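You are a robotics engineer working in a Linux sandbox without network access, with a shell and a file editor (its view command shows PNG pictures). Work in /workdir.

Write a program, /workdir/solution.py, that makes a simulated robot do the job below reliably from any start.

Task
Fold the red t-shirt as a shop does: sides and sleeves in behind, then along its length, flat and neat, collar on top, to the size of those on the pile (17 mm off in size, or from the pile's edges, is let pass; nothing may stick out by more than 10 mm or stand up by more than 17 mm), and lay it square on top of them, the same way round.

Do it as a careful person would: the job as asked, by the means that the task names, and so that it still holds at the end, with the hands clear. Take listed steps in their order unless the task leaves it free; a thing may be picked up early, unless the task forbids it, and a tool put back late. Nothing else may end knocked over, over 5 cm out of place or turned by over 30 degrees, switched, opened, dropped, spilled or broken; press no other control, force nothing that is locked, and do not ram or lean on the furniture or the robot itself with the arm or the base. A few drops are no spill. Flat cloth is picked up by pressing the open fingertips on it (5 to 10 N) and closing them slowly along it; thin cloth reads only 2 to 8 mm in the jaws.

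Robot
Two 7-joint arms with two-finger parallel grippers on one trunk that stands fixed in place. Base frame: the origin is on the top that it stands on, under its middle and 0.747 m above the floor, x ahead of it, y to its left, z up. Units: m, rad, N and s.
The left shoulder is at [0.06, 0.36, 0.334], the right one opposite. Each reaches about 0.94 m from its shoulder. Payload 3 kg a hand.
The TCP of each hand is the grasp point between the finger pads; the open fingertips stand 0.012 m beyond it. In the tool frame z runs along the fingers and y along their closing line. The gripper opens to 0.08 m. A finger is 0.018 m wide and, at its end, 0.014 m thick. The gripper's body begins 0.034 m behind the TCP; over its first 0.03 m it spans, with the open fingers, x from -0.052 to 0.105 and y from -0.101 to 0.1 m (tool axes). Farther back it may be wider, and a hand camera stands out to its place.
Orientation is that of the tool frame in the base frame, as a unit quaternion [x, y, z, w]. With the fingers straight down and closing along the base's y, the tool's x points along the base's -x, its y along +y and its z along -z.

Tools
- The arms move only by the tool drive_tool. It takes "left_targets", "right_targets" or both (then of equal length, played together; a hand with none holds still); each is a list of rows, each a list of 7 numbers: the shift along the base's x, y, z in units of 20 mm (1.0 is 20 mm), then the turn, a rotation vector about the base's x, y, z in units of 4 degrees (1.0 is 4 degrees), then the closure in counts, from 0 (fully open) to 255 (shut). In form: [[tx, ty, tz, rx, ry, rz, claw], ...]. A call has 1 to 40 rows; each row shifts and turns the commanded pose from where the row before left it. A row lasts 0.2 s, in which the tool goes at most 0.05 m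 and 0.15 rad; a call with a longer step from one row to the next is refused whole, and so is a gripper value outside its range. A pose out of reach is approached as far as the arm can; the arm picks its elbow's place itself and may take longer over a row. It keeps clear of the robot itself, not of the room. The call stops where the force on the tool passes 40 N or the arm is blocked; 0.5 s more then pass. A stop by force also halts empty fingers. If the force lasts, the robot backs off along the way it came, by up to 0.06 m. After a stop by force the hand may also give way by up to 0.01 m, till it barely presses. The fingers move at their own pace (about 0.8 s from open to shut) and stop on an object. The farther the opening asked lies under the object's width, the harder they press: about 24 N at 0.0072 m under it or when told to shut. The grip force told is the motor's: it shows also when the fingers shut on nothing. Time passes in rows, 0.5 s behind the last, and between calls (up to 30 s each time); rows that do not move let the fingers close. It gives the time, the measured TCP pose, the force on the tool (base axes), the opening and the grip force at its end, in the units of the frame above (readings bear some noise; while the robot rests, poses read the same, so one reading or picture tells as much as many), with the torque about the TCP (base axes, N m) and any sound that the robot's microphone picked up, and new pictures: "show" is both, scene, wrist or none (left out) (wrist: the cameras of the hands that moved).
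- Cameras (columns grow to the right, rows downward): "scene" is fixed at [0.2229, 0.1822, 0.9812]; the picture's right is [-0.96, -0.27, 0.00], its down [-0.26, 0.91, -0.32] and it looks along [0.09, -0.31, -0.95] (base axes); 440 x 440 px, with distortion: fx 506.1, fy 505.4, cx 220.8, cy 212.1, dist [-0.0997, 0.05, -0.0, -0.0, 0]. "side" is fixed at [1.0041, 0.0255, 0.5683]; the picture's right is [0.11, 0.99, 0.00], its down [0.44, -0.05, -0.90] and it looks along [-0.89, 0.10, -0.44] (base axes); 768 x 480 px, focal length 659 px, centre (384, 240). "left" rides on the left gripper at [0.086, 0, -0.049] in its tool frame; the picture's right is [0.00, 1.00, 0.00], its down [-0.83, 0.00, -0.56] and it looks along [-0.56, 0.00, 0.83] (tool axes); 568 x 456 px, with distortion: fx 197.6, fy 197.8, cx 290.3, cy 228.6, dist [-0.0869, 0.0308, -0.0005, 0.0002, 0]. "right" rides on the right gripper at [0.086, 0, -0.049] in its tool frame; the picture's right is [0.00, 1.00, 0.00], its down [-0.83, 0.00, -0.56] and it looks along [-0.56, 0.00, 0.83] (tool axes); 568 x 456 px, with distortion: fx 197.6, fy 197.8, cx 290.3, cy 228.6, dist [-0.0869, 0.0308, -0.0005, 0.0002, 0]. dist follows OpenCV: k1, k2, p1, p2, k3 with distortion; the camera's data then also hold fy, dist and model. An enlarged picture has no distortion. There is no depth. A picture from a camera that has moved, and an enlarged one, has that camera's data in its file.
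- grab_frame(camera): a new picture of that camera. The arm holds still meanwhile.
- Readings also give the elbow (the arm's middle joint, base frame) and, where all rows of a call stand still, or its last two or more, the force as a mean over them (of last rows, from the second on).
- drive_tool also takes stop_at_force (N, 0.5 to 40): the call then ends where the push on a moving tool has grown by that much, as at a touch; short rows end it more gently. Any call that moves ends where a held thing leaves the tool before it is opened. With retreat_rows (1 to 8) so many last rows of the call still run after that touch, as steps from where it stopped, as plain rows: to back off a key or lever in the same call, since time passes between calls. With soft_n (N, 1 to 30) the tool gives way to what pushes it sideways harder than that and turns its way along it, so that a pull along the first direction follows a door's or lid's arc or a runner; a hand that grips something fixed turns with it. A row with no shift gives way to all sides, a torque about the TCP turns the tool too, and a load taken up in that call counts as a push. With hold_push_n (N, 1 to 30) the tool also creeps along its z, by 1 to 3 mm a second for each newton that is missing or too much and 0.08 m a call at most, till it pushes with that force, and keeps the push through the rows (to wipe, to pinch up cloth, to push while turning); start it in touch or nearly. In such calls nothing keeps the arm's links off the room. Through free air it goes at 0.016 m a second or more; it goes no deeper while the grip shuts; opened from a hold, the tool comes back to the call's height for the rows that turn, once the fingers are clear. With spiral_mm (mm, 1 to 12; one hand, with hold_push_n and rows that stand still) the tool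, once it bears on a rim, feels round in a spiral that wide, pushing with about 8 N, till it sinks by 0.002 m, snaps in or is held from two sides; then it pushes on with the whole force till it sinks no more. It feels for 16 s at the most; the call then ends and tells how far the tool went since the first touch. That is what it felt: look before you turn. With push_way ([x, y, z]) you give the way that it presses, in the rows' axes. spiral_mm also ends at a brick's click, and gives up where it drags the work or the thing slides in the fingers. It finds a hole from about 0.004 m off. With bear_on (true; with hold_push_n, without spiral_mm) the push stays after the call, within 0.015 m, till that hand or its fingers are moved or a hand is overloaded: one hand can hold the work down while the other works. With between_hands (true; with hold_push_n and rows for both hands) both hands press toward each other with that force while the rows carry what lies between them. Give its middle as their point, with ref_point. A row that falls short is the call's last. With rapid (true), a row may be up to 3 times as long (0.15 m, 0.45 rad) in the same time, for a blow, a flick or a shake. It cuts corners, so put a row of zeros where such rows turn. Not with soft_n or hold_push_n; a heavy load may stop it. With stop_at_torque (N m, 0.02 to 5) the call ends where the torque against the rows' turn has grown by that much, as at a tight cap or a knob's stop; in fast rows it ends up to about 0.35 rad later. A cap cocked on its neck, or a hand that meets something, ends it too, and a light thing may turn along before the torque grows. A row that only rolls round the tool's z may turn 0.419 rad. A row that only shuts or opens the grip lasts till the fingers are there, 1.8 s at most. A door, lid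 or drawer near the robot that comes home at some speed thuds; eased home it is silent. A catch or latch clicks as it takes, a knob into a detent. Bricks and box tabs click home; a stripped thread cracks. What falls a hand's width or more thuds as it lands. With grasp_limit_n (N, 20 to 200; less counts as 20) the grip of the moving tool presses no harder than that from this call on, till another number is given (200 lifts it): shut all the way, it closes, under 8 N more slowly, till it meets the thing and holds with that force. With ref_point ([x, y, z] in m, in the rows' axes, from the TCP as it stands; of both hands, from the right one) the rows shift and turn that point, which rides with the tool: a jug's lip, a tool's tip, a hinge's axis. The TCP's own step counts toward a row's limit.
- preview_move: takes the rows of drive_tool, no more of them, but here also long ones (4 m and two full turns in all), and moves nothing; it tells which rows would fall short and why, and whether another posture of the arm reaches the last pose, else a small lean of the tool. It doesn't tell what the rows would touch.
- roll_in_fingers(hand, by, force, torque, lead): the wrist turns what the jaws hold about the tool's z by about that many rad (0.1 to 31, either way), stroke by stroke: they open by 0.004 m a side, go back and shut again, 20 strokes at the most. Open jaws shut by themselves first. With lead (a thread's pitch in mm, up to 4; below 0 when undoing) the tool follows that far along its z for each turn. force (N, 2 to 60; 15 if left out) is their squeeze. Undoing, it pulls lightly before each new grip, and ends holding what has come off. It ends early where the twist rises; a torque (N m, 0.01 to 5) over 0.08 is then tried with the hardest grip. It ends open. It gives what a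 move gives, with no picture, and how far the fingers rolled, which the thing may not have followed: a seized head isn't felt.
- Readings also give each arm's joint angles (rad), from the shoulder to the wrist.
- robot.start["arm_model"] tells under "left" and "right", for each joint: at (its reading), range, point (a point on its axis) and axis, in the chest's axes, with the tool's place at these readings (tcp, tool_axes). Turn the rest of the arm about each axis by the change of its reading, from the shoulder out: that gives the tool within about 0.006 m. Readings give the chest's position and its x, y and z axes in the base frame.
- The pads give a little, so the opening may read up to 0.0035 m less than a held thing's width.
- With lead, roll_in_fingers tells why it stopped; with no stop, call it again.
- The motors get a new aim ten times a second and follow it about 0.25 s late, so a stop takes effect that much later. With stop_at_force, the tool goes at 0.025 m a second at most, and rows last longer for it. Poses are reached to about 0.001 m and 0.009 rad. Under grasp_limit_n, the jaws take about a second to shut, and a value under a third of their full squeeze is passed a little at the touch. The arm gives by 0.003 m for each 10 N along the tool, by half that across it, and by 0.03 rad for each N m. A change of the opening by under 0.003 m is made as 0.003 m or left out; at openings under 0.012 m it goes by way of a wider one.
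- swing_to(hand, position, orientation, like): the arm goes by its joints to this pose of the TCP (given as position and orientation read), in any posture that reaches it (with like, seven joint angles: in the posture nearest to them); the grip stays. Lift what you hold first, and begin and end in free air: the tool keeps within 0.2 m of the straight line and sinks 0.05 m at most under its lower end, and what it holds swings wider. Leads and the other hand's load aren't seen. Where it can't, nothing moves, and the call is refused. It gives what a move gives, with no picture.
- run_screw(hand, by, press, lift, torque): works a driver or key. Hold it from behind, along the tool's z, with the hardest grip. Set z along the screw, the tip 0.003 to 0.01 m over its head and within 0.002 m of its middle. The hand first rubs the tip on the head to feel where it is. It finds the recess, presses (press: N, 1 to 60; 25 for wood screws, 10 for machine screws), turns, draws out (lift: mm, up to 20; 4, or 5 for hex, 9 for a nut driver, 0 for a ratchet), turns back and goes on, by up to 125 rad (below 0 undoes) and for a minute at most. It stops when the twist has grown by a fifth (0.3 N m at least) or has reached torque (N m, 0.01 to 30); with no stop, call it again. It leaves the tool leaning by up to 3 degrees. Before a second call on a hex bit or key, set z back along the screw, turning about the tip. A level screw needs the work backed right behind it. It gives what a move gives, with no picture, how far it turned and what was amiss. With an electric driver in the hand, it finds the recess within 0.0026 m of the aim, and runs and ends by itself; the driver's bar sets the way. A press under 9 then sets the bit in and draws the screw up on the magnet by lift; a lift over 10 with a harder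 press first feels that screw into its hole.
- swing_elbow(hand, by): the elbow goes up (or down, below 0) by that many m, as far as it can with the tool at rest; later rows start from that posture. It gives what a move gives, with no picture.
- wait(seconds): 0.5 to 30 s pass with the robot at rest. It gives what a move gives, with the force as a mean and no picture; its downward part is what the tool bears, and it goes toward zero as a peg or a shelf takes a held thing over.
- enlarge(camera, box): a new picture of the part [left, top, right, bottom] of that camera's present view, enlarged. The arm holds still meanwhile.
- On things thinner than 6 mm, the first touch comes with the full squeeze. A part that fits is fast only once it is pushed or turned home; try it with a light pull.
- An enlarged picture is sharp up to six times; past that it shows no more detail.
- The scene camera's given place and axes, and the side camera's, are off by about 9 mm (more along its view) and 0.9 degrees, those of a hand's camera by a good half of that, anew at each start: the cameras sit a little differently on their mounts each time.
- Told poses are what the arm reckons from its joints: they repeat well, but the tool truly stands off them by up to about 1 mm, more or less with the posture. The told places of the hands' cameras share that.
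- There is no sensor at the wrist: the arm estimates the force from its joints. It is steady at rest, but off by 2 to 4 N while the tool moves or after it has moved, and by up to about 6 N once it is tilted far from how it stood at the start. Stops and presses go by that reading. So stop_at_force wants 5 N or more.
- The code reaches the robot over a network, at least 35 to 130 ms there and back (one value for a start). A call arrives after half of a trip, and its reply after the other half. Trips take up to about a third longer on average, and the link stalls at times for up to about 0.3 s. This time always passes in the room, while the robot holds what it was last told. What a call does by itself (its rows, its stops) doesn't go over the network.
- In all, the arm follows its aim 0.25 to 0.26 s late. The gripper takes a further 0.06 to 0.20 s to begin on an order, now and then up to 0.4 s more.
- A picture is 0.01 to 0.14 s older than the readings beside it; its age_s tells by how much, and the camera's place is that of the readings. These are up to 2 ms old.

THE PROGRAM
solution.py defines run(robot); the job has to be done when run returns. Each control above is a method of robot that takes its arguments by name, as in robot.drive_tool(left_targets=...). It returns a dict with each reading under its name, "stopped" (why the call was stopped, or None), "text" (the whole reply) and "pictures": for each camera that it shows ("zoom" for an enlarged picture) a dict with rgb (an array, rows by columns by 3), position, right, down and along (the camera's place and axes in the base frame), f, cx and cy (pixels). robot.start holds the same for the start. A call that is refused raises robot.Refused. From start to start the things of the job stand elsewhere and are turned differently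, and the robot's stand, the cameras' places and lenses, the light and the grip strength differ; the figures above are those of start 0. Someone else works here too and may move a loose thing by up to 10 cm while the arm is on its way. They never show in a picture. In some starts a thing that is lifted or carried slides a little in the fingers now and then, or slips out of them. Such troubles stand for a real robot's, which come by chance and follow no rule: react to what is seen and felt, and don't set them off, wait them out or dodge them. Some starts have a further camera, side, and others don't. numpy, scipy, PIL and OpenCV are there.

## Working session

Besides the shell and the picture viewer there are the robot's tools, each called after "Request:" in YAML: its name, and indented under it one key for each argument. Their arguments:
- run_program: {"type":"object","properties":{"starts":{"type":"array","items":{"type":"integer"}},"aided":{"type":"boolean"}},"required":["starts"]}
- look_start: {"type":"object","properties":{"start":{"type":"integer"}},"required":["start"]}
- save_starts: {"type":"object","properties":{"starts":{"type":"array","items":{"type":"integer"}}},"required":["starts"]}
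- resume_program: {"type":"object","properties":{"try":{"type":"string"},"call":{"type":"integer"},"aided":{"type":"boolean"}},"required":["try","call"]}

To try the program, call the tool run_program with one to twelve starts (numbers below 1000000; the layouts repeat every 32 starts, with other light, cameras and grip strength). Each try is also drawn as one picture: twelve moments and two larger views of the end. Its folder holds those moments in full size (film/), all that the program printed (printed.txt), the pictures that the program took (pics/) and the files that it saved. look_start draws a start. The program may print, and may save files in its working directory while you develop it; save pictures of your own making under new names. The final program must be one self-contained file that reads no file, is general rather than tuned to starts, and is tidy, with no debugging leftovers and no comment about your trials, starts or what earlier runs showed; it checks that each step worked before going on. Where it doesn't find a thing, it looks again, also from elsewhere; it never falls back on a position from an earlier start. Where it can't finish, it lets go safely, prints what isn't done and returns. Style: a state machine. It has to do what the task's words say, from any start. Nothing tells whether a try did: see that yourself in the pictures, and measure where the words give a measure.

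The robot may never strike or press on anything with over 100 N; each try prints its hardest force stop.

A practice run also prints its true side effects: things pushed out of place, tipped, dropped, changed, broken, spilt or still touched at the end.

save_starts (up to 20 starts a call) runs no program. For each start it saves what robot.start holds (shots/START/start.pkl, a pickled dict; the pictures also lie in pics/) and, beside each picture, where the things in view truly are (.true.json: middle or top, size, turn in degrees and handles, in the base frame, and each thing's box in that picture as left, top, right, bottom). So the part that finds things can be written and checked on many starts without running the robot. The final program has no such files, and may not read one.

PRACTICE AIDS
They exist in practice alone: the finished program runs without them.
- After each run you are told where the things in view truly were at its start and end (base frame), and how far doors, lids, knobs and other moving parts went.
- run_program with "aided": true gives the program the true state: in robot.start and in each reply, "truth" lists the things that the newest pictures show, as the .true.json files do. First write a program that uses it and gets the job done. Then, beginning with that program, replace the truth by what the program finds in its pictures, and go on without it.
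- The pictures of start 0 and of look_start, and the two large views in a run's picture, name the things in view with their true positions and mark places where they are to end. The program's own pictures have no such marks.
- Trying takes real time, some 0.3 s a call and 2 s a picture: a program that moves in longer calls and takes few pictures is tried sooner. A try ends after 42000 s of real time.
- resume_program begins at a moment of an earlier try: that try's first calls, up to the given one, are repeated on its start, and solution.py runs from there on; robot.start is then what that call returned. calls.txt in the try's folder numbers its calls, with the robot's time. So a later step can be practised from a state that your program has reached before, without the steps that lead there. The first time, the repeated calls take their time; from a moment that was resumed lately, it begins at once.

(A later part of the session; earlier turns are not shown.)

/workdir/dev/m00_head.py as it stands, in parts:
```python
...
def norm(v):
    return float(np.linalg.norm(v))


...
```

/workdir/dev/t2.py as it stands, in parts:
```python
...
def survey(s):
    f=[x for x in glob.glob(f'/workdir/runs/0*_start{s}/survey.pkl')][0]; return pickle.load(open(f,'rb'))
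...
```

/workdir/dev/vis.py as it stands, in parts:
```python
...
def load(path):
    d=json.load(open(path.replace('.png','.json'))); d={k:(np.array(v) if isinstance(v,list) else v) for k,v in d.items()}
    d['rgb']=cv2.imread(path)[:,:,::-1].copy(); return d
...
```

View /workdir/v/a.png

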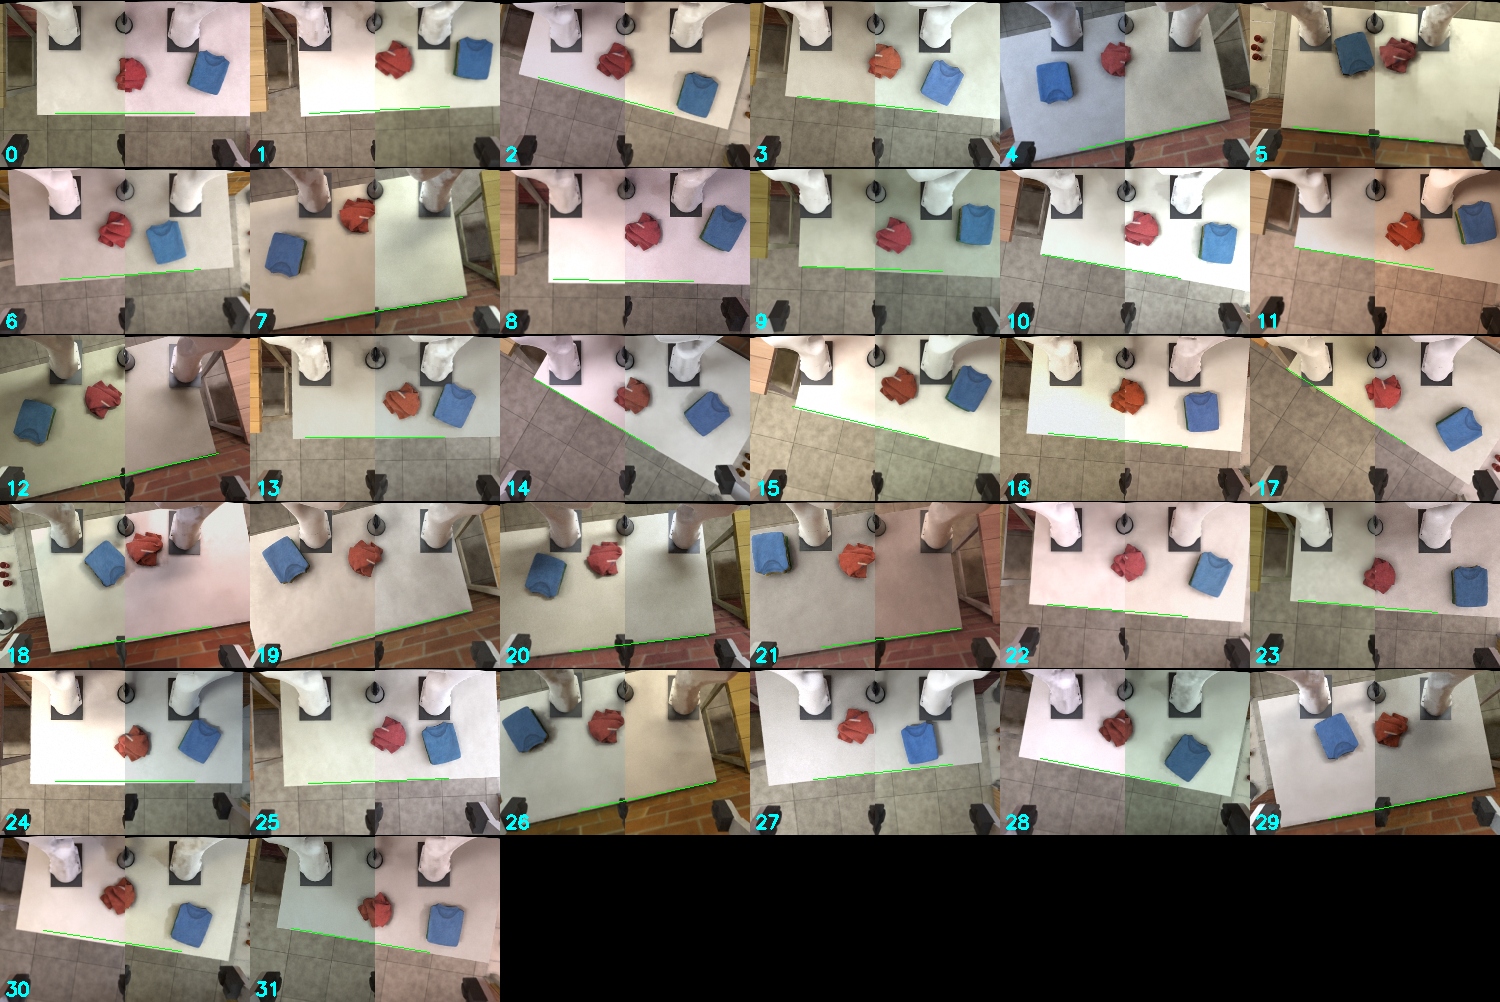

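```bash
cd /workdir; ls; ls dev; cat dev/m00_head.py
```

```text
dev
pics
runs
shots
solution.py
start0
v
base0.py
e1.py
e2.py
e3.py
e4.py
e5.py
e6.py
edges.pkl
fake.py
kin0.py
m00_head.py
m10_motion.py
m20_camera.py
pk.py
sheet.py
t1.py
t2.py
vis.py
x_dev.py
import math

import cv2
import numpy as np
from scipy import ndimage, optimize
from scipy.spatial.transform import Rotation

HANDS = ("left", "right")
OTHER = {"left": "right", "right": "left"}
SIDE = {"left": 1.0, "right": -1.0}
UP = np.array([0.0, 0.0, 1.0])
SHUT = 255


class Trouble(Exception):
    """A step did not work out; the message says what is amiss."""


class NoWay(Trouble):
    """A planned move is out of reach or not clear."""


def unit(v):
    v = np.asarray(v, float)
    return v / max(np.linalg.norm(v), 1e-9)


def norm(v):
    return float(np.linalg.norm(v))


def perp(v):
    return np.array([-v[1], v[0]])


def heading(v):
    return math.degrees(math.atan2(v[1], v[0]))


def direction(degrees):
    return np.array([math.cos(math.radians(degrees)), math.sin(math.radians(degrees))])


def wrap(degrees):
    return (degrees + 180.0) % 360.0 - 180.0


def at(xy, z):
    return np.array([xy[0], xy[1], z], float)


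def turn(rotvec):
    return cv2.Rodrigues(np.asarray(rotvec, float))[0]


def turn_between(a, b):
    """Rotation vector that takes the orientation a to b."""
    return Rotation.from_matrix(b @ a.T).as_rotvec()


def tool(yaw=0.0, lean=(0.0, 0.0)):
    """Fingers down, closing across the heading yaw, with the hand camera behind them.

    lean is the way, in the table's plane, that the wrist is tipped; its length is the angle in degrees.
    """
    upright = turn(UP * math.radians(yaw)) @ np.diag([-1.0, 1.0, -1.0])
    return turn(np.radians([-lean[1], lean[0], 0.0])) @ upright


def claw_for(opening):
    return int(round(SHUT * (1.0 - opening / 0.08)))
```

```bash
cd /workdir; cat dev/m10_motion.py; cat dev/m20_camera.py
```

```text
# ----------------------------------------------------------------------------------------------
# Arms: kinematics, clearance and motion
# ----------------------------------------------------------------------------------------------

# Balls round the wrist, gripper, camera and fingers, in the tool frame: x, y, z, radius.
HAND_BALLS = np.array([
    [0, 0, -0.235, 0.055], [0, 0, -0.185, 0.055], [0, 0, -0.13, 0.062],
    [0, 0.07, -0.068, 0.038], [0, -0.07, -0.068, 0.038], [0, 0.025, -0.068, 0.038],
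    [0, -0.025, -0.068, 0.038], [-0.032, 0, -0.066, 0.026], [0.05, 0, -0.08, 0.025],
    [0.086, 0, -0.058, 0.025], [0, 0.03, -0.015, 0.024], [0, -0.03, -0.015, 0.024]])
LINK_RADII = np.array([0.085, 0.075, 0.07, 0.07, 0.07, 0.068, 0.068, 0.068, 0.065,
                       0.052, 0.052, 0.052, 0.052, 0.052, 0.052])
BALL_RADII = np.concatenate([LINK_RADII, HAND_BALLS[:, 3]])
FIRST_MOVING_BALL, FIRST_HAND_BALL = 4, len(LINK_RADII)
# The camera mast on the robot's stand, as balls: x, y, z, radius.
MAST_BALLS = np.array([[0, 0, 0.03, 0.06], [0.03, 0, 0.09, 0.04]]
                      + [[-0.02 - 0.1 * z, 0, z, 0.04] for z in np.arange(0.12, 1.0, 0.06)])


class Arm:
    """Kinematics of one arm, from the model that the robot tells."""

    def __init__(self, model, chest):
        self.zero = np.array(model["at"])
        self.limits = np.array(model["range"])
        self.points = np.array(model["point"]) + chest
        self.axes = np.array([unit(a) for a in model["axis"]])
        self.tcp = np.array(model["tcp"]) + chest
        self.frame = Rotation.from_matrix(np.array(model["tool_axes"]).T).as_matrix()
        self.foot = self.points[0, :2]

    def forward(self, q):
        rot, shift = np.eye(3), np.zeros(3)
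        points, axes = np.empty((7, 3)), np.empty((7, 3))
        for i in range(7):
            points[i], axes[i] = rot @ self.points[i] + shift, rot @ self.axes[i]
            step = turn(axes[i] * (q[i] - self.zero[i]))
            rot, shift = step @ rot, step @ (shift - points[i]) + points[i]
        return rot @ self.tcp + shift, rot @ self.frame, points, axes

    def follow(self, q, pos, rot, rounds=3):
        """Joint angles after a short move by the least joint motion, and the error left."""
        miss = 0.0
        for _ in range(rounds):
            p, r, points, axes = self.forward(q)
            error = np.concatenate([pos - p, cv2.Rodrigues(rot @ r.T)[0].ravel()])
            miss = norm(error)
            if miss < 5e-4:
                break
            arm = p - points
            jac = np.vstack([(axes[:, [1, 2, 0]] * arm[:, [2, 0, 1]] - axes[:, [2, 0, 1]] * arm[:, [1, 2, 0]]).T, axes.T])
            q = q + jac.T @ np.linalg.solve(jac @ jac.T + 1e-4 * np.eye(6), error)
        return q, miss

    def slack(self, q):
        """How far the joints are from their ends (rad); a stretched elbow counts as an end."""
        return min(float(np.min(np.minimum(q - self.limits[:, 0], self.limits[:, 1] - q))), q[3] - 0.75)

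    def balls(self, q):
        p, r, pts, ax = self.forward(q)
        shoulder, elbow, wrist = pts[1], pts[3], pts[4]
        fore = unit(ax[4] * np.sign(ax[4] @ (wrist - elbow)))
        links = [at(shoulder, 0.08), at(shoulder, 0.2), shoulder + 0.055 * ax[1], shoulder - 0.055 * ax[1],
                 (shoulder + pts[2]) / 2, pts[2] * 0.8 + shoulder * 0.2, elbow + 0.045 * ax[3],
                 elbow - 0.045 * ax[3], wrist - 0.27 * fore]
        links += [wrist - back * fore + side * ax[5] for back, wide in ((0.17, 0.05), (0.085, 0.065), (0.0, 0.065))
                  for side in (wide, -wide)]
        return np.vstack([links, p + HAND_BALLS[:, :3] @ r.T])


def ball_gap(a, radii_a, b, radii_b):
    return float((np.linalg.norm(a[:, None] - b[None], axis=2) - radii_a[:, None] - radii_b[None]).min())


class Way:
    """A waypoint of one hand. What is left out stays as it was; rows=0 takes as few as the speed allows."""

    def __init__(self, pos=None, rot=None, claw=None, rows=0, speed=0.24):
        self.pos, self.rot, self.claw, self.rows, self.speed = pos, rot, claw, rows, speed


class Pose:
    """What a hand is told (place, orientation, closure) and the joint angles that go with it."""

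    def __init__(self, pos, rot, claw, q):
        self.pos, self.rot, self.claw, self.q = pos, rot, claw, q


class Body:
    """Moves the hands along waypoints, after checking reach and clearance on the model."""

    def __init__(self, robot):
        self.robot = robot
        self.last = robot.start
        chest = np.array(robot.start["chest position"])
        self.arms = {h: Arm(robot.start["arm_model"][h], chest) for h in HANDS}
        self.walls = [(np.array([-1.0, 0.0]), 0.2)]
        self.aim = {}
        for hand in HANDS:
            self.aim[hand] = Pose(None, None, 0 if self.opening(hand) > 0.02 else SHUT, None)
        self.take_reading(robot.start, HANDS)

    def pos(self, hand):
        return np.array(self.last[hand + "_position"])

    def opening(self, hand):
        return self.last[hand + "_opening"]

    def force(self, hand):
        return np.array(self.last[hand + "_ft_force"])

    def take_reading(self, reply, reset=()):
        self.last = reply
        for hand in HANDS:
            aim = self.aim[hand]
            pos, rot = aim.pos, aim.rot
            if hand in reset:
                pos, rot = self.pos(hand), Rotation.from_quat(reply[hand + "_orientation"]).as_matrix()
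            self.aim[hand] = Pose(pos, rot, aim.claw, np.array(reply[hand + "_joint angles"]))

    def room_gap(self, hand, balls):
        """Least gap between one arm and the walls, the mast and its own column."""
        moving, radii = balls[FIRST_MOVING_BALL:], BALL_RADII[FIRST_MOVING_BALL:]
        gaps = [float((far - moving[:, :2] @ normal - radii).min()) for normal, far in self.walls]
        gaps.append(ball_gap(moving, radii, MAST_BALLS[:, :3], MAST_BALLS[:, 3]))
        gaps.append(ball_gap(balls[FIRST_HAND_BALL:], BALL_RADII[FIRST_HAND_BALL:], balls[:4], BALL_RADII[:4]))
        return min(gaps)

    @staticmethod
    def spread(pose, ways):
        """One pose for each row."""
        poses = []
        for way in ways:
            pos = pose.pos if way.pos is None else np.asarray(way.pos, float)
            rot = pose.rot if way.rot is None else way.rot
            claw = pose.claw if way.claw is None else way.claw
            spin = turn_between(pose.rot, rot)
            count = max(way.rows, 1, math.ceil(norm(pos - pose.pos) / (0.2 * way.speed) - 1e-6),
                        math.ceil(norm(spin) / (0.6 * max(way.speed, 0.24))))
            poses += [Pose(pose.pos + (pos - pose.pos) * i / count, turn(spin * i / count) @ pose.rot, claw, None)
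                      for i in range(1, count + 1)]
            pose = poses[-1]
        return poses

    def plan(self, ways, start=None, gap=0.008):
        """Rows for the hands named in ways, with the joint angles foreseen. Raises NoWay."""
        start = start or self.aim
        rows = {h: self.spread(start[h], w) for h, w in ways.items()}
        length = max(len(r) for r in rows.values())
        joints = {h: start[h].q for h in HANDS}
        balls = {h: self.arms[h].balls(joints[h]) for h in HANDS}
        least_room = {h: min(gap, self.room_gap(h, balls[h]) - 0.002) for h in HANDS}
        least_slack = {h: min(0.04, self.arms[h].slack(joints[h]) - 0.01) for h in HANDS}
        least_apart = min(gap, ball_gap(balls["left"], BALL_RADII, balls["right"], BALL_RADII) - 0.002)
        for i in range(length):
            for hand, poses in rows.items():
                if i >= len(poses):
                    poses.append(poses[-1])
                    continue
                arm = self.arms[hand]
                joints[hand], miss = arm.follow(joints[hand], poses[i].pos, poses[i].rot, 4)
                poses[i].q = joints[hand]
                if miss > 0.004 or arm.slack(joints[hand]) < least_slack[hand]:
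                    raise NoWay(f"the {hand} hand cannot reach {np.round(poses[i].pos, 2)}")
                balls[hand] = arm.balls(joints[hand])
                if self.room_gap(hand, balls[hand]) < least_room[hand]:
                    raise NoWay(f"the {hand} arm has no room at {np.round(poses[i].pos, 2)}")
            if ball_gap(balls["left"], BALL_RADII, balls["right"], BALL_RADII) < least_apart:
                raise NoWay("the arms would meet")
        return rows

    def foresee(self, ways, start=None, gap=0.008):
        """The poses of both hands after these waypoints. Raises NoWay."""
        start = start or self.aim
        rows = self.plan(ways, start, gap)
        return {h: rows[h][-1] if h in rows else start[h] for h in HANDS}

    def move(self, ways, **options):
        """Drives the hands along the waypoints. Gives the reason where the move was stopped, else None."""
        rows = self.plan(ways)
        length = len(next(iter(rows.values())))
        for first in range(0, length, 40):
            targets, rapid = {}, False
            for hand, poses in rows.items():
                before, part = self.aim[hand], []
                for pose in poses[first:first + 40]:
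                    shift, spin = pose.pos - before.pos, turn_between(before.rot, pose.rot)
                    rapid = rapid or norm(shift) > 0.0495 or norm(spin) > 0.148
                    part.append([*map(float, shift / 0.02), *map(float, np.degrees(spin) / 4), int(pose.claw)])
                    before = pose
                targets[hand + "_targets"] = part
                self.aim[hand] = before
            extra = {k: v for k, v in options.items() if k != "show" or first + 40 >= length}
            if rapid:
                extra["rapid"] = True
            reply = self.robot.drive_tool(**targets, **extra)
            unsure = reply["stopped"] or "hold_push_n" in options or "out of reach" in reply["text"]
            self.take_reading(reply, tuple(rows) if unsure else ())
            if reply["stopped"]:
                return reply["stopped"]
        return None

    def wait(self, seconds):
        self.take_reading(self.robot.wait(seconds=seconds))


# ----------------------------------------------------------------------------------------------
# Pictures
# ----------------------------------------------------------------------------------------------

class Picture:
    """A picture with the data of its camera."""

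    def __init__(self, data):
        self.rgb = np.ascontiguousarray(data["rgb"], np.uint8)
        self.position = np.array(data["position"], float)
        self.axes = np.array([data["right"], data["down"], data["along"]], float)
        self.focal = np.array([data["f"], data.get("fy", data["f"])], float)
        self.centre = np.array([data["cx"], data["cy"]], float)
        self.dist = np.array(data.get("dist", np.zeros(5)), float)
        self.size = np.array(self.rgb.shape[1::-1])

    def project(self, points):
        local = (np.asarray(points, float) - self.position) @ self.axes.T
        depth = np.maximum(local[..., 2], 1e-3)
        x, y = local[..., 0] / depth, local[..., 1] / depth
        k1, k2, p1, p2, k3 = self.dist
        r2 = x * x + y * y
        gain = 1 + r2 * (k1 + r2 * (k2 + r2 * k3))
        bent = np.stack([x * gain + 2 * p1 * x * y + p2 * (r2 + 2 * x * x),
                         y * gain + p1 * (r2 + 2 * y * y) + 2 * p2 * x * y], -1)
        return np.where(((local[..., 2] > 0.01) & (r2 < 6))[..., None], bent * self.focal + self.centre, -1e4)

    def on_plane(self, points, height):
        """Where the lines of sight through these points meet the level plane at that height."""
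        rays = np.asarray(points, float) - self.position
        return self.position[:2] + rays[..., :2] * ((height - self.position[2]) / rays[..., 2:3])


class Grid:
    """Square cells on a level plane; rows run along the base's x and columns along its y."""

    def __init__(self, low, high, cell):
        self.low, self.cell = np.array(low, float), cell
        self.shape = tuple(int(round(n)) for n in (np.array(high) - self.low) / cell)
        self.xy = self.low + np.moveaxis(np.indices(self.shape), 0, -1) * cell

    def index(self, xy):
        return (np.asarray(xy, float) - self.low) / self.cell

    def sample(self, layer, xy, outside=0.0):
        where = self.index(xy)
        return ndimage.map_coordinates(layer, [where[..., 0], where[..., 1]], order=1, cval=outside)

    def disc(self, radius):
        n = 2 * max(1, int(round(radius / self.cell))) + 1
        return cv2.getStructuringElement(cv2.MORPH_ELLIPSE, (n, n))

    def flatten(self, picture, height):
        """The picture as it lies on the plane, and which cells it covers."""
        pixels = picture.project(np.dstack([self.xy, np.full(self.shape, height)])).astype(np.float32)
        seen = ((pixels >= 1) & (pixels < picture.size - 2)).all(axis=2)
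        return cv2.remap(picture.rgb, pixels[..., 0], pixels[..., 1], cv2.INTER_LINEAR), seen
```

```bash
cd /workdir; cat dev/x_dev.py; cat dev/fake.py; cat dev/e6.py; cat dev/t2.py; cat dev/pk.py
```

```text
# ---- development helpers (not part of the final program) ----
import time, pickle
class Spy:
    """logs every call"""
    def __init__(s, robot):
        s._r=robot; s.start=robot.start; s.Refused=robot.Refused; s.n=0; s.t0=time.time(); s.T=None; s.log=[]
        s._see(robot.start)
    def _see(s,r):
        for t in r.get('truth') or []:
            if t['name']=='red t-shirt': s.T=t
    def __getattr__(s,name):
        f=getattr(s._r,name)
        def g(**kw):
            r=f(**kw); s.n+=1; s._see(r)
            e={k:v for k,v in r.items() if k not in('pictures',)}; e['call']=name; e['n']=s.n; e['kw']=kw; e['wall']=time.time()-s.t0
            s.log.append(e); pickle.dump(s.log,open('log.pkl','wb'))
            for c,p in (r.get('pictures') or {}).items():
                d={k:v for k,v in p.items() if k!='rgb'}; d['jpg']=cv2.imencode('.png',p['rgb'][:,:,::-1])[1]; d['kw']={k:v for k,v in kw.items() if 'targets' not in k}
                pickle.dump(d,open(f'p{s.n:03d}_{c}.pkl','wb'))
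            if r.get('stopped') and 'as much as was asked' not in r['stopped']: note('STOP',s.n,r['stopped'])
            for x in r['text'].split('\n'):
                if 'leant' in x or 'out of reach' in x or 'sound' in x: note('TEXT',s.n,x)
            return r
        return g
_notes=[]
def note(*a):
    _notes.append(' '.join(str(np.round(x,3).tolist()) if isinstance(x,(np.ndarray,float)) else str(x) for x in a)); open('notes.txt','w').write('\n'.join(_notes)+'\n')
def rep(b,tag):
    r=b.robot; l=b.last; T=r.T
    note(f'#{r.n}',tag,'t',l['t'],'w',round(time.time()-r.t0),*[f"| {h[0]} {np.round(l[h+'_position'],3).tolist()} F{l[h+'_ft_force']} o{l[h+'_opening']}" for h in HANDS])
    if T: note('     ',T['own_corners'],T['neck'],T['lies_open'],T['top_z'])
    return T
"""kinematic stand-in for dry runs"""
import pickle, numpy as np, json
from scipy.spatial.transform import Rotation
class Fake:
    class Refused(Exception): pass
    def __init__(s,S,start=0):
        s.S=S; s.start=pickle.load(open(f'/workdir/shots/{start}/start.pkl','rb'))
        s.start['truth']=json.load(open(f'/workdir/shots/{start}/pics/000_scene.true.json'))['things']
        s.l={k:v for k,v in s.start.items() if k not in('pictures','arm_model')}
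        s.arms={h:S.Arm(s.start['arm_model'][h],np.array(s.start['chest position'])) for h in S.HANDS}
    def drive_tool(s,**kw):
        l=dict(s.l); n=0
        for h in s.S.HANDS:
            rows=kw.get(h+'_targets')
            if not rows: continue
            p=np.array(l[h+'_position']); R=Rotation.from_quat(l[h+'_orientation']).as_matrix(); q=np.array(l[h+'_joint angles'])
            for r in rows:
                p=p+np.array(r[:3])*0.02; R=s.S.turn(np.radians(r[3:6])*4)@R; q,_=s.arms[h].follow(q,p,R,5)
            l[h+'_position']=list(p); l[h+'_orientation']=list(Rotation.from_matrix(R).as_quat()); l[h+'_joint angles']=list(q); l[h+'_opening']=max(0.002,0.08*(1-rows[-1][6]/255)); n=len(rows)
        l['t']=round(l['t']+0.5+0.2*n,1); l['text']=''; s.l=l; return l
    def enlarge(s,**kw): return s.l
    def grab_frame(s,**kw): return s.l
    def wait(s,**kw): return s.l
def run(robot):
    robot=Spy(robot); b=Body(robot)
    try: go(robot,b)
    except Trouble as e: note('TROUBLE',e); print(e)
def go(robot,b):
    T=robot.T; c=np.array(T['centre']); zt=min(p[2] for p in T['own_corners'])-0.002
    X=0.37
    def pinch(h,p,yaw,op=0.05,other=None):
        w={h:[Way(at(p,zt+0.12),tool(yaw),claw_for(op)),Way(at(p,zt+0.03))]}
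        b.move(w)
        b.move({h:[Way(at(p,zt),speed=0.025)]},stop_at_force=6,show='wrist'); rep(b,'touch')
        q=b.pos(h)
        b.move({h:[Way(q-0.001*UP,claw=SHUT),Way(rows=2),Way(q+0.05*UP,rows=2)]},show='wrist'); rep(b,'shut')
    def view(h,p,z=0.33):
        b.move({h:[Way(at(p,z),tool(0,(30,0)))]},show='both'); robot.enlarge(camera=h,box=[110,70,470,360]); return rep(b,'view')
    b.move({'left':[Way([0.42,0.35,0.33],tool(0))],'right':[Way(at(c,0.16),tool(0),claw_for(0.06)),Way(at(c,zt+0.05))]})
    b.move({'right':[Way(claw=SHUT),Way(rows=1),Way(at(c,0.2)),Way([X,0.1,0.36]),Way([X,0.08,0.28]),Way([X+0.04,-0.24,0.12])]})
    T=view('left',[X,0.1])
    oc=np.array(T['own_corners']); i=np.argmax(oc[:,1]); p=oc[i,:2]; p=p+0.015*unit(b.pos('right')[:2]-p); note('tip',i)
    pinch('left',p,-90,0.04)
    b.move({'right':[Way(claw=0),Way([0.42,-0.45,0.3],tool(0))]})
    b.move({'left':[Way([X,0,0.3],tool(-30)),Way([X,-0.2,0.58],tool(-30,(-15,30))),Way(rows=1)]},show='both'); rep(b,'hang')
    b.move({'left':[Way([X,-0.2,0.48]),Way([X+0.04,0.25,0.1],tool(-30))]})
    T=view('right',[X,-0.15])
    oc=np.array(T['own_corners']); j=np.argmin(oc[:,1]); p=oc[j,:2]; L=norm(oc[j]-b.pos('left')); p=p+0.015*unit(b.pos('left')[:2]-p); note('tip',j,L)
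    pinch('right',p,90,0.04)
    D=norm(b.pos('left')-b.pos('right'))
    b.move({h:[Way([0.45,SIDE[h]*D/2,0.42],tool(0),rows=12),Way(rows=2)] for h in HANDS},show='both'); rep(b,'diag'); robot.grab_frame(camera='side')
    b.move({h:[Way([0.55,SIDE[h]*D/2,0.3],rows=4),Way([0.36,SIDE[h]*D/2,0.1],tool(0,(20,0)),rows=6),Way([0.33,SIDE[h]*D/2,0.09],rows=2)] for h in HANDS},show='both'); rep(b,'laid')
    robot.grab_frame(camera='side')
    if i>=2 and j<2: free,keep,k='left','right',1-j
    elif j>=2 and i<2: free,keep,k='right','left',1-i
    else: return
    b.move({free:[Way(claw=0),Way(b.pos(free)+[0.05,0,0.15])]})
    T=view(free,[0.40,SIDE[free]*0.06],0.38)
    oc=np.array(T['own_corners']); p=oc[k,:2]; d=unit(np.array(T['centre'])[:2]-p); p=p+0.015*d
    pinch(free,p,0,0.04)
    b.move({h:[Way([0.45,SIDE[h]*0.125,0.55],tool(-SIDE[h]*60),rows=14),Way(rows=2)] for h in HANDS},show='both'); rep(b,'hem'); robot.grab_frame(camera='side')
    b.move({h:[Way([0.58,SIDE[h]*0.125,0.42],rows=4),Way([0.22,SIDE[h]*0.125,0.08],tool(-SIDE[h]*60,(30,0)),rows=12),Way([0.19,SIDE[h]*0.125,0.04],rows=3)] for h in HANDS},show='both'); rep(b,'laid')
    b.move({h:[Way(claw=0),Way(b.pos(h)+[0.05,0,0.1]),Way([0.45,SIDE[h]*0.3,0.35],tool(0))] for h in HANDS})
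    view('left',[0.36,0.0],0.4); robot.grab_frame(camera='side')
import sys,glob,pickle; sys.path.insert(0,'/workdir/dev')
exec(open('/workdir/dev/m00_head.py').read()+open('/workdir/dev/m10_motion.py').read()+open('/workdir/dev/m20_camera.py').read())
from sheet import sheet
def survey(s):
    f=[x for x in glob.glob(f'/workdir/runs/0*_start{s}/survey.pkl')][0]; return pickle.load(open(f,'rb'))
def find_front_edge(pictures,height):
    grid=Grid((-0.1,-0.75),(0.9,0.75),0.004)
    angles=np.arange(-45,45.1,1.0); fars=np.arange(0.24,0.86,0.004); along=np.arange(-0.42,0.421,0.012)
    slopes=[]
    for pic in pictures:
        rgb,seen=grid.flatten(pic,height)
        tone=cv2.GaussianBlur(np.log(rgb.astype(np.float32)+12),(0,0),1.0)
        seen=cv2.erode(seen.astype(np.uint8),grid.disc(0.012))
        slopes.append((np.gradient(tone,axis=0),np.gradient(tone,axis=1),seen))
    score=np.zeros((len(angles),len(fars)))
    for i,a in enumerate(angles):
        n=direction(a); pts=fars[:,None,None]*n+along[None,:,None]*perp(n)
        idx=np.clip(np.round(grid.index(pts)).astype(int),0,np.array(grid.shape)-1); r,c=idx[...,0],idx[...,1]
        best=np.zeros(r.shape)
        for gx,gy,seen in slopes:
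            across=np.linalg.norm(gx[r,c]*n[0]+gy[r,c]*n[1],axis=-1); lengthwise=np.linalg.norm(gy[r,c]*n[0]-gx[r,c]*n[1],axis=-1)
            best=np.maximum(best,(across-2*lengthwise)*seen[r,c])
        score[i]=np.clip(best/0.06,0,1).mean(axis=1)
    profile=score.max(axis=0)
    first=int(np.argmax(profile>0.7*profile.max())); j=first+int(np.argmax(profile[first:first+8]))
    return angles[np.argmax(score[:,j])],fars[j],profile[j],profile[:max(first-8,1)].max()
if __name__=='__main__':
    ims=[];E={}
    for s in range(32):
        P=survey(s)['pictures']; pics=[Picture(P[h]) for h in HANDS]
        a,d,sc,sc2=find_front_edge(pics,-0.005); E[s]=(a,d); print(s,a,round(d,3),round(sc,2),round(sc2,2),end=' | ')
        g=Grid((-0.15,-0.75),(0.85,0.75),0.006); A,_=g.flatten(pics[0],-0.005); B,_=g.flatten(pics[1],-0.005); A[:,:125]=B[:,:125]; A=A[:,:,::-1].copy()
        n=direction(a); p,q=g.index(d*n+perp(n)*.42),g.index(d*n-perp(n)*.42); cv2.line(A,tuple(int(v) for v in p[::-1]),tuple(int(v) for v in q[::-1]),(0,255,0),1); cv2.putText(A,str(s),(5,160),0,0.6,(255,255,0),2); ims.append(A)
    pickle.dump(E,open('/workdir/dev/edges.pkl','wb')); sheet(ims,6,250,167)
import sys,pickle,cv2,glob,numpy as np
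sys.path.insert(0,'/workdir/dev')
def loadp(f):
    d=pickle.load(open(f,'rb')); d['rgb']=cv2.imdecode(d.pop('jpg'),1)[:,:,::-1].copy(); return d
if __name__=='__main__':
    from sheet import sheet
    ims=[]
    for f in sys.argv[4:]:
        im=loadp(f)['rgb'][:,:,::-1].copy(); cv2.putText(im,f[-30:-4],(4,18),0,0.6,(0,255,255),1); ims.append(im)
    sheet(ims,int(sys.argv[1]),int(sys.argv[2]),int(sys.argv[3]))
```

View /workdir/start0/pics/000_scene.png

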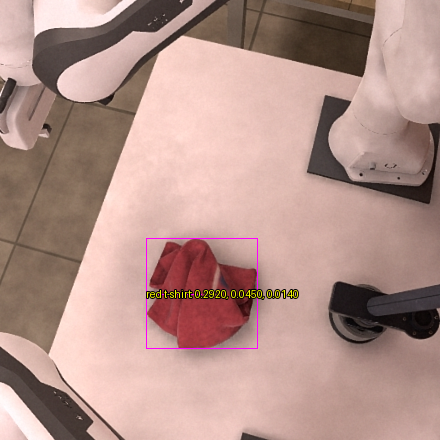

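View /workdir/start0/pics/000_side.png

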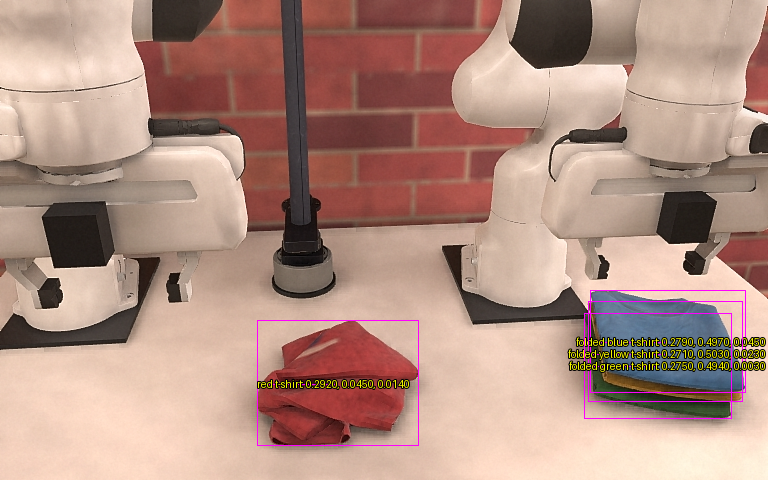

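```bash
cd /workdir; ls runs; cat runs/009_start9/notes.txt; cat runs/009_start9/calls.txt | cut -c1-150; python3 - <<'E'
import json
d=json.load(open('/workdir/shots/0/pics/000_scene.true.json'))
print(json.dumps(d)[:3000])
E
```

```text
002_start1
004_start0
005_start0
005_start22
006_start0
007_start0
008_start0
008_start1
008_start12
008_start15
008_start17
008_start18
008_start2
008_start3
008_start4
008_start5
008_start6
008_start7
009_start0
009_start23
009_start24
009_start25
009_start31
009_start9
010_start10
010_start11
010_start13
010_start14
010_start16
010_start19
010_start20
010_start21
010_start22
010_start23
010_start8
010_start9
011_start24
011_start25
011_start26
011_start27
011_start28
011_start29
011_start30
011_start31
#4 view t 14.1 w 191 | l [0.371, 0.099, 0.33] F[0.3, 0.7, -2.2] o0.0801 | r [0.41, -0.24, 0.12] F[0.4, 0.6, -0.8] o0.0036
      [[0.445, -0.011, -0.002], [0.431, -0.076, 0.017], [0.391, -0.075, 0.033], [0.378, -0.056, -0.002]] [0.374, -0.098, 0.03] 0.22 0.124
tip 0
#6 touch t 19.1 w 252 | l [0.444, -0.026, 0.012] F[1.2, 0.0, 1.2] o0.04 | r [0.41, -0.24, 0.12] F[0.5, 0.7, -0.6] o0.0036
      [[0.444, -0.011, -0.001], [0.431, -0.076, 0.017], [0.391, -0.075, 0.033], [0.378, -0.056, -0.002]] [0.374, -0.098, 0.03] 0.22 0.124
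#7 shut t 21.2 w 282 | l [0.444, -0.026, 0.061] F[0.1, -0.4, -0.1] o0.0039 | r [0.41, -0.24, 0.12] F[0.5, 0.7, -0.7] o0.0036
      [[0.444, -0.011, 0.055], [0.435, -0.076, 0.044], [0.39, -0.074, 0.04], [0.378, -0.057, -0.002]] [0.373, -0.097, 0.031] 0.21 0.124
#9 hang t 27.9 w 369 | l [0.37, -0.2, 0.579] F[0.4, -2.3, 1.3] o0.0039 | r [0.42, -0.45, 0.3] F[0.0, 1.1, -1.0] o0.0801
      [[0.36, -0.198, 0.567], [0.431, -0.184, 0.303], [0.414, -0.195, 0.087], [0.382, -0.23, 0.236]] [0.422, -0.265, 0.151] 0.1 0.582
#12 view t 33.8 w 447 | l [0.409, 0.25, 0.1] F[-0.3, -0.5, -0.2] o0.0036 | r [0.37, -0.149, 0.33] F[-0.5, 0.5, -2.1] o0.0801
      [[0.397, 0.257, 0.094], [0.404, 0.119, -0.002], [0.438, -0.11, -0.002], [0.411, -0.063, -0.001]] [0.426, -0.168, 0.0] 0.31 0.102
tip 2 0.375
#14 touch t 38.8 w 522 | l [0.409, 0.25, 0.1] F[0.0, -0.4, -0.7] o0.0036 | r [0.438, -0.094, 0.018] F[-0.3, 0.4, 1.1] o0.04
      [[0.397, 0.257, 0.093], [0.404, 0.119, -0.002], [0.439, -0.109, -0.002], [0.412, -0.063, -0.001]] [0.428, -0.169, 0.0] 0.31 0.102
#15 shut t 40.4 w 562 | l [0.409, 0.25, 0.1] F[-0.5, -0.6, -0.9] o0.0036 | r [0.437, -0.094, 0.067] F[0.2, 0.5, -2.3] o0.0096
      [[0.397, 0.257, 0.093], [0.403, 0.117, -0.002], [0.435, -0.113, 0.039], [0.425, -0.065, 0.029]] [0.422, -0.163, 0.041] 0.26 0.102
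#16 diag t 43.8 w 656 | l [0.449, 0.171, 0.422] F[-1.3, -3.8, -0.8] o0.0039 | r [0.449, -0.174, 0.421] F[-0.5, 4.8, -3.5] o0.0088
      [[0.435, 0.171, 0.415], [0.474, -0.04, 0.223], [0.434, -0.17, 0.387], [0.472, -0.164, 0.379]] [0.385, -0.156, 0.384] 0.18 0.43
#18 laid t 46.9 w 731 | l [0.33, 0.171, 0.092] F[2.2, -4.3, 0.1] o0.0039 | r [0.33, -0.173, 0.091] F[-1.3, 3.9, -4.4] o0.0088
      [[0.314, 0.171, 0.091], [0.459, -0.039, -0.001], [0.305, -0.168, 0.064], [0.339, -0.163, 0.044]] [0.259, -0.155, 0.075] 0.25 0.11
#22 view t 50.5 w 778 | l [0.329, 0.173, 0.09] F[2.6, -0.9, -1.1] o0.0036 | r [0.399, -0.06, 0.38] F[0.8, 0.4, -2.2] o0.0801
      [[0.313, 0.173, 0.09], [0.459, -0.026, -0.001], [0.314, -0.149, 0.008], [0.335, -0.126, 0.007]] [0.272, -0.196, 0.006] 0.3 0.096
#24 touch t 54.4 w 811 | l [0.329, 0.173, 0.09] F[2.5, -1.0, -1.0] o0.0036 | r [0.444, -0.03, 0.012] F[0.5, 2.4, 0.4] o0.04
      [[0.313, 0.173, 0.089], [0.46, -0.025, -0.002], [0.314, -0.149, 0.008], [0.335, -0.126, 0.007]] [0.272, -0.196, 0.006] 0.3 0.096
#25 shut t 56.5 w 832 | l [0.329, 0.173, 0.09] F[2.6, -1.0, -1.1] o0.0036 | r [0.444, -0.031, 0.062] F[0.6, 1.3, -1.0] o0.0029
      [[0.313, 0.173, 0.09], [0.461, -0.031, 0.053], [0.314, -0.148, 0.007], [0.338, -0.126, 0.005]] [0.272, -0.196, 0.006] 0.29 0.096
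#26 hem t 60.3 w 864 | l [0.45, 0.124, 0.551] F[-0.6, -1.1, -2.8] o0.0036 | r [0.449, -0.126, 0.549] F[-0.4, 0.8, -3.2] o0.0029
      [[0.442, 0.137, 0.544], [0.46, -0.112, 0.54], [0.486, -0.199, 0.219], [0.471, 0.127, 0.19]] [0.457, -0.041, 0.133] 0.16 0.553
#28 laid t 64.8 w 901 | l [0.19, 0.124, 0.042] F[0.0, 1.0, -0.7] o0.0039 | r [0.189, -0.126, 0.039] F[2.0, 0.4, -1.4] o0.0029
      [[0.18, 0.136, 0.039], [0.194, -0.112, 0.025], [0.465, -0.264, -0.017], [0.509, 0.112, -0.023]] [0.478, -0.054, -0.103] 0.68 0.046
#31 view t 71.1 w 918 | l [0.359, -0.001, 0.402] F[-0.3, 0.1, -1.7] o0.0801 | r [0.449, -0.302, 0.349] F[-1.0, -0.1, -0.3] o0.0796
      [[0.161, 0.139, 0.008], [0.157, -0.133, 0.019], [0.465, -0.265, -0.02], [0.509, 0.112, -0.024]] [0.478, -0.053, -0.105] 0.73 0.025
1 2.7 s drive_tool
2 12.3 s drive_tool
3 14.1 s drive_tool
4 14.2 s enlarge
5 17.6 s drive_tool
6 19.1 s drive_tool
7 21.2 s drive_tool
8 23.9 s drive_tool
9 27.9 s drive_tool
10 31.8 s drive_tool
11 33.8 s drive_tool
12 33.9 s enlarge
13 37.4 s drive_tool
14 38.8 s drive_tool
15 40.4 s drive_tool
16 43.8 s drive_tool
17 43.9 s grab_frame
18 46.9 s drive_tool
19 47.0 s grab_frame
20 49.2 s drive_tool
21 50.5 s drive_tool
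22 50.6 s enlarge
23 52.9 s drive_tool
24 54.4 s drive_tool
25 56.5 s drive_tool
26 60.3 s drive_tool
27 60.4 s grab_frame
28 64.8 s drive_tool
29 68.9 s drive_tool
30 71.1 s drive_tool
31 71.2 s enlarge
32 71.2 s grab_frame
{"time_s": 0.0, "things": [{"name": "red t-shirt", "centre": [0.292, 0.045, 0.014], "corners": [[0.248, 0.13, 0.009], [0.209, -0.028, 0.003], [0.391, -0.037, -0.002], [0.385, 0.107, 0.008]], "top_z": 0.058, "own_corners": [[0.328, 0.087, -0.004], [0.291, 0.038, -0.006], [0.236, 0.087, -0.006], [0.38, -0.041, -0.006]], "lies_open": 0.22, "neck": [0.265, -0.006, -0.005], "box": [146, 238, 257, 348]}, {"name": "folded blue t-shirt", "centre": [0.279, 0.497, 0.045], "size": [0.189, 0.229, 0.021], "yaw": 71.0, "tilt": 0, "foot_top_z": [0.034, 0.055]}, {"name": "folded yellow t-shirt", "centre": [0.271, 0.503, 0.023], "size": [0.189, 0.229, 0.021], "yaw": 72.0, "tilt": 0, "foot_top_z": [0.011, 0.036]}, {"name": "folded green t-shirt", "centre": [0.275, 0.494, 0.003], "size": [0.189, 0.229, 0.021], "yaw": 70.0, "tilt": 0, "foot_top_z": [-0.01, 0.015]}]}
```

```bash
cd /workdir; python3 - <<'E'
import json,glob,pickle,numpy as np
E=pickle.load(open('dev/edges.pkl','rb'))
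P={}
for s in range(32):
    T={}
    for f in glob.glob(f'shots/{s}/pics/*.true.json'):
        for t in json.load(open(f))['things']: T[t['name']]=t
    for f in glob.glob(f'runs/0*_start{s}/survey.pkl'):
        for t in pickle.load(open(f,'rb')).get('truth',[]): T.setdefault(t['name'],t)
    b=T['folded blue t-shirt']; c=np.array(b['centre']); a=np.radians(b['yaw']); u=np.array([np.cos(a),np.sin(a),0]); v=np.array([-u[1],u[0],0])
    P[s]=T
    sg=np.sign(c[1]); far=np.array([0.06,-sg*0.36,0.334]); near=np.array([0.06,sg*0.36,0.334])
    cs=[c+i*u*b['size'][0]/2+j*v*b['size'][1]/2+[0,0,0.02] for j in(1,-1) for i in(1,-1)]
    print(s,c[:2],b['yaw'],b['size'],'far',[round(float(np.linalg.norm(p-far)),2) for p in cs],'near r',[round(float(np.linalg.norm((p-near)[:2])),2) for p in cs],E[s][0],round(E[s][1],2),T['red t-shirt']['centre'][:2])
pickle.dump(P,open('dev/truth0.pkl','wb'))
E
```

```text
0 [0.279 0.497] 71.0 [0.189, 0.229, 0.021] far [1.03, 0.85, 1.01, 0.83] near r [0.3, 0.12, 0.4, 0.3] 0.0 0.53 [0.292, 0.045]
1 [0.216 0.567] 83.0 [0.189, 0.229, 0.021] far [1.07, 0.89, 1.08, 0.9] near r [0.32, 0.13, 0.4, 0.28] 3.0 0.51 [0.221, 0.137]
2 [0.4   0.418] 72.0 [0.189, 0.229, 0.021] far [0.98, 0.8, 1.0, 0.82] near r [0.32, 0.2, 0.49, 0.43] -15.0 0.44 [0.213, -0.05]
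3 [0.334 0.395] 63.0 [0.189, 0.229, 0.021] far [0.95, 0.78, 0.93, 0.75] near r [0.27, 0.13, 0.42, 0.35] -6.0 0.48 [0.212, 0.062]
4 [ 0.342 -0.422] -82.0 [0.189, 0.229, 0.021] far [0.99, 0.82, 0.95, 0.77] near r [0.43, 0.39, 0.25, 0.16] 12.0 0.68 [0.212, -0.065]Traceback (most recent call last):
  File "<stdin>", line 10, in <module>
KeyError: 'folded blue t-shirt'
```

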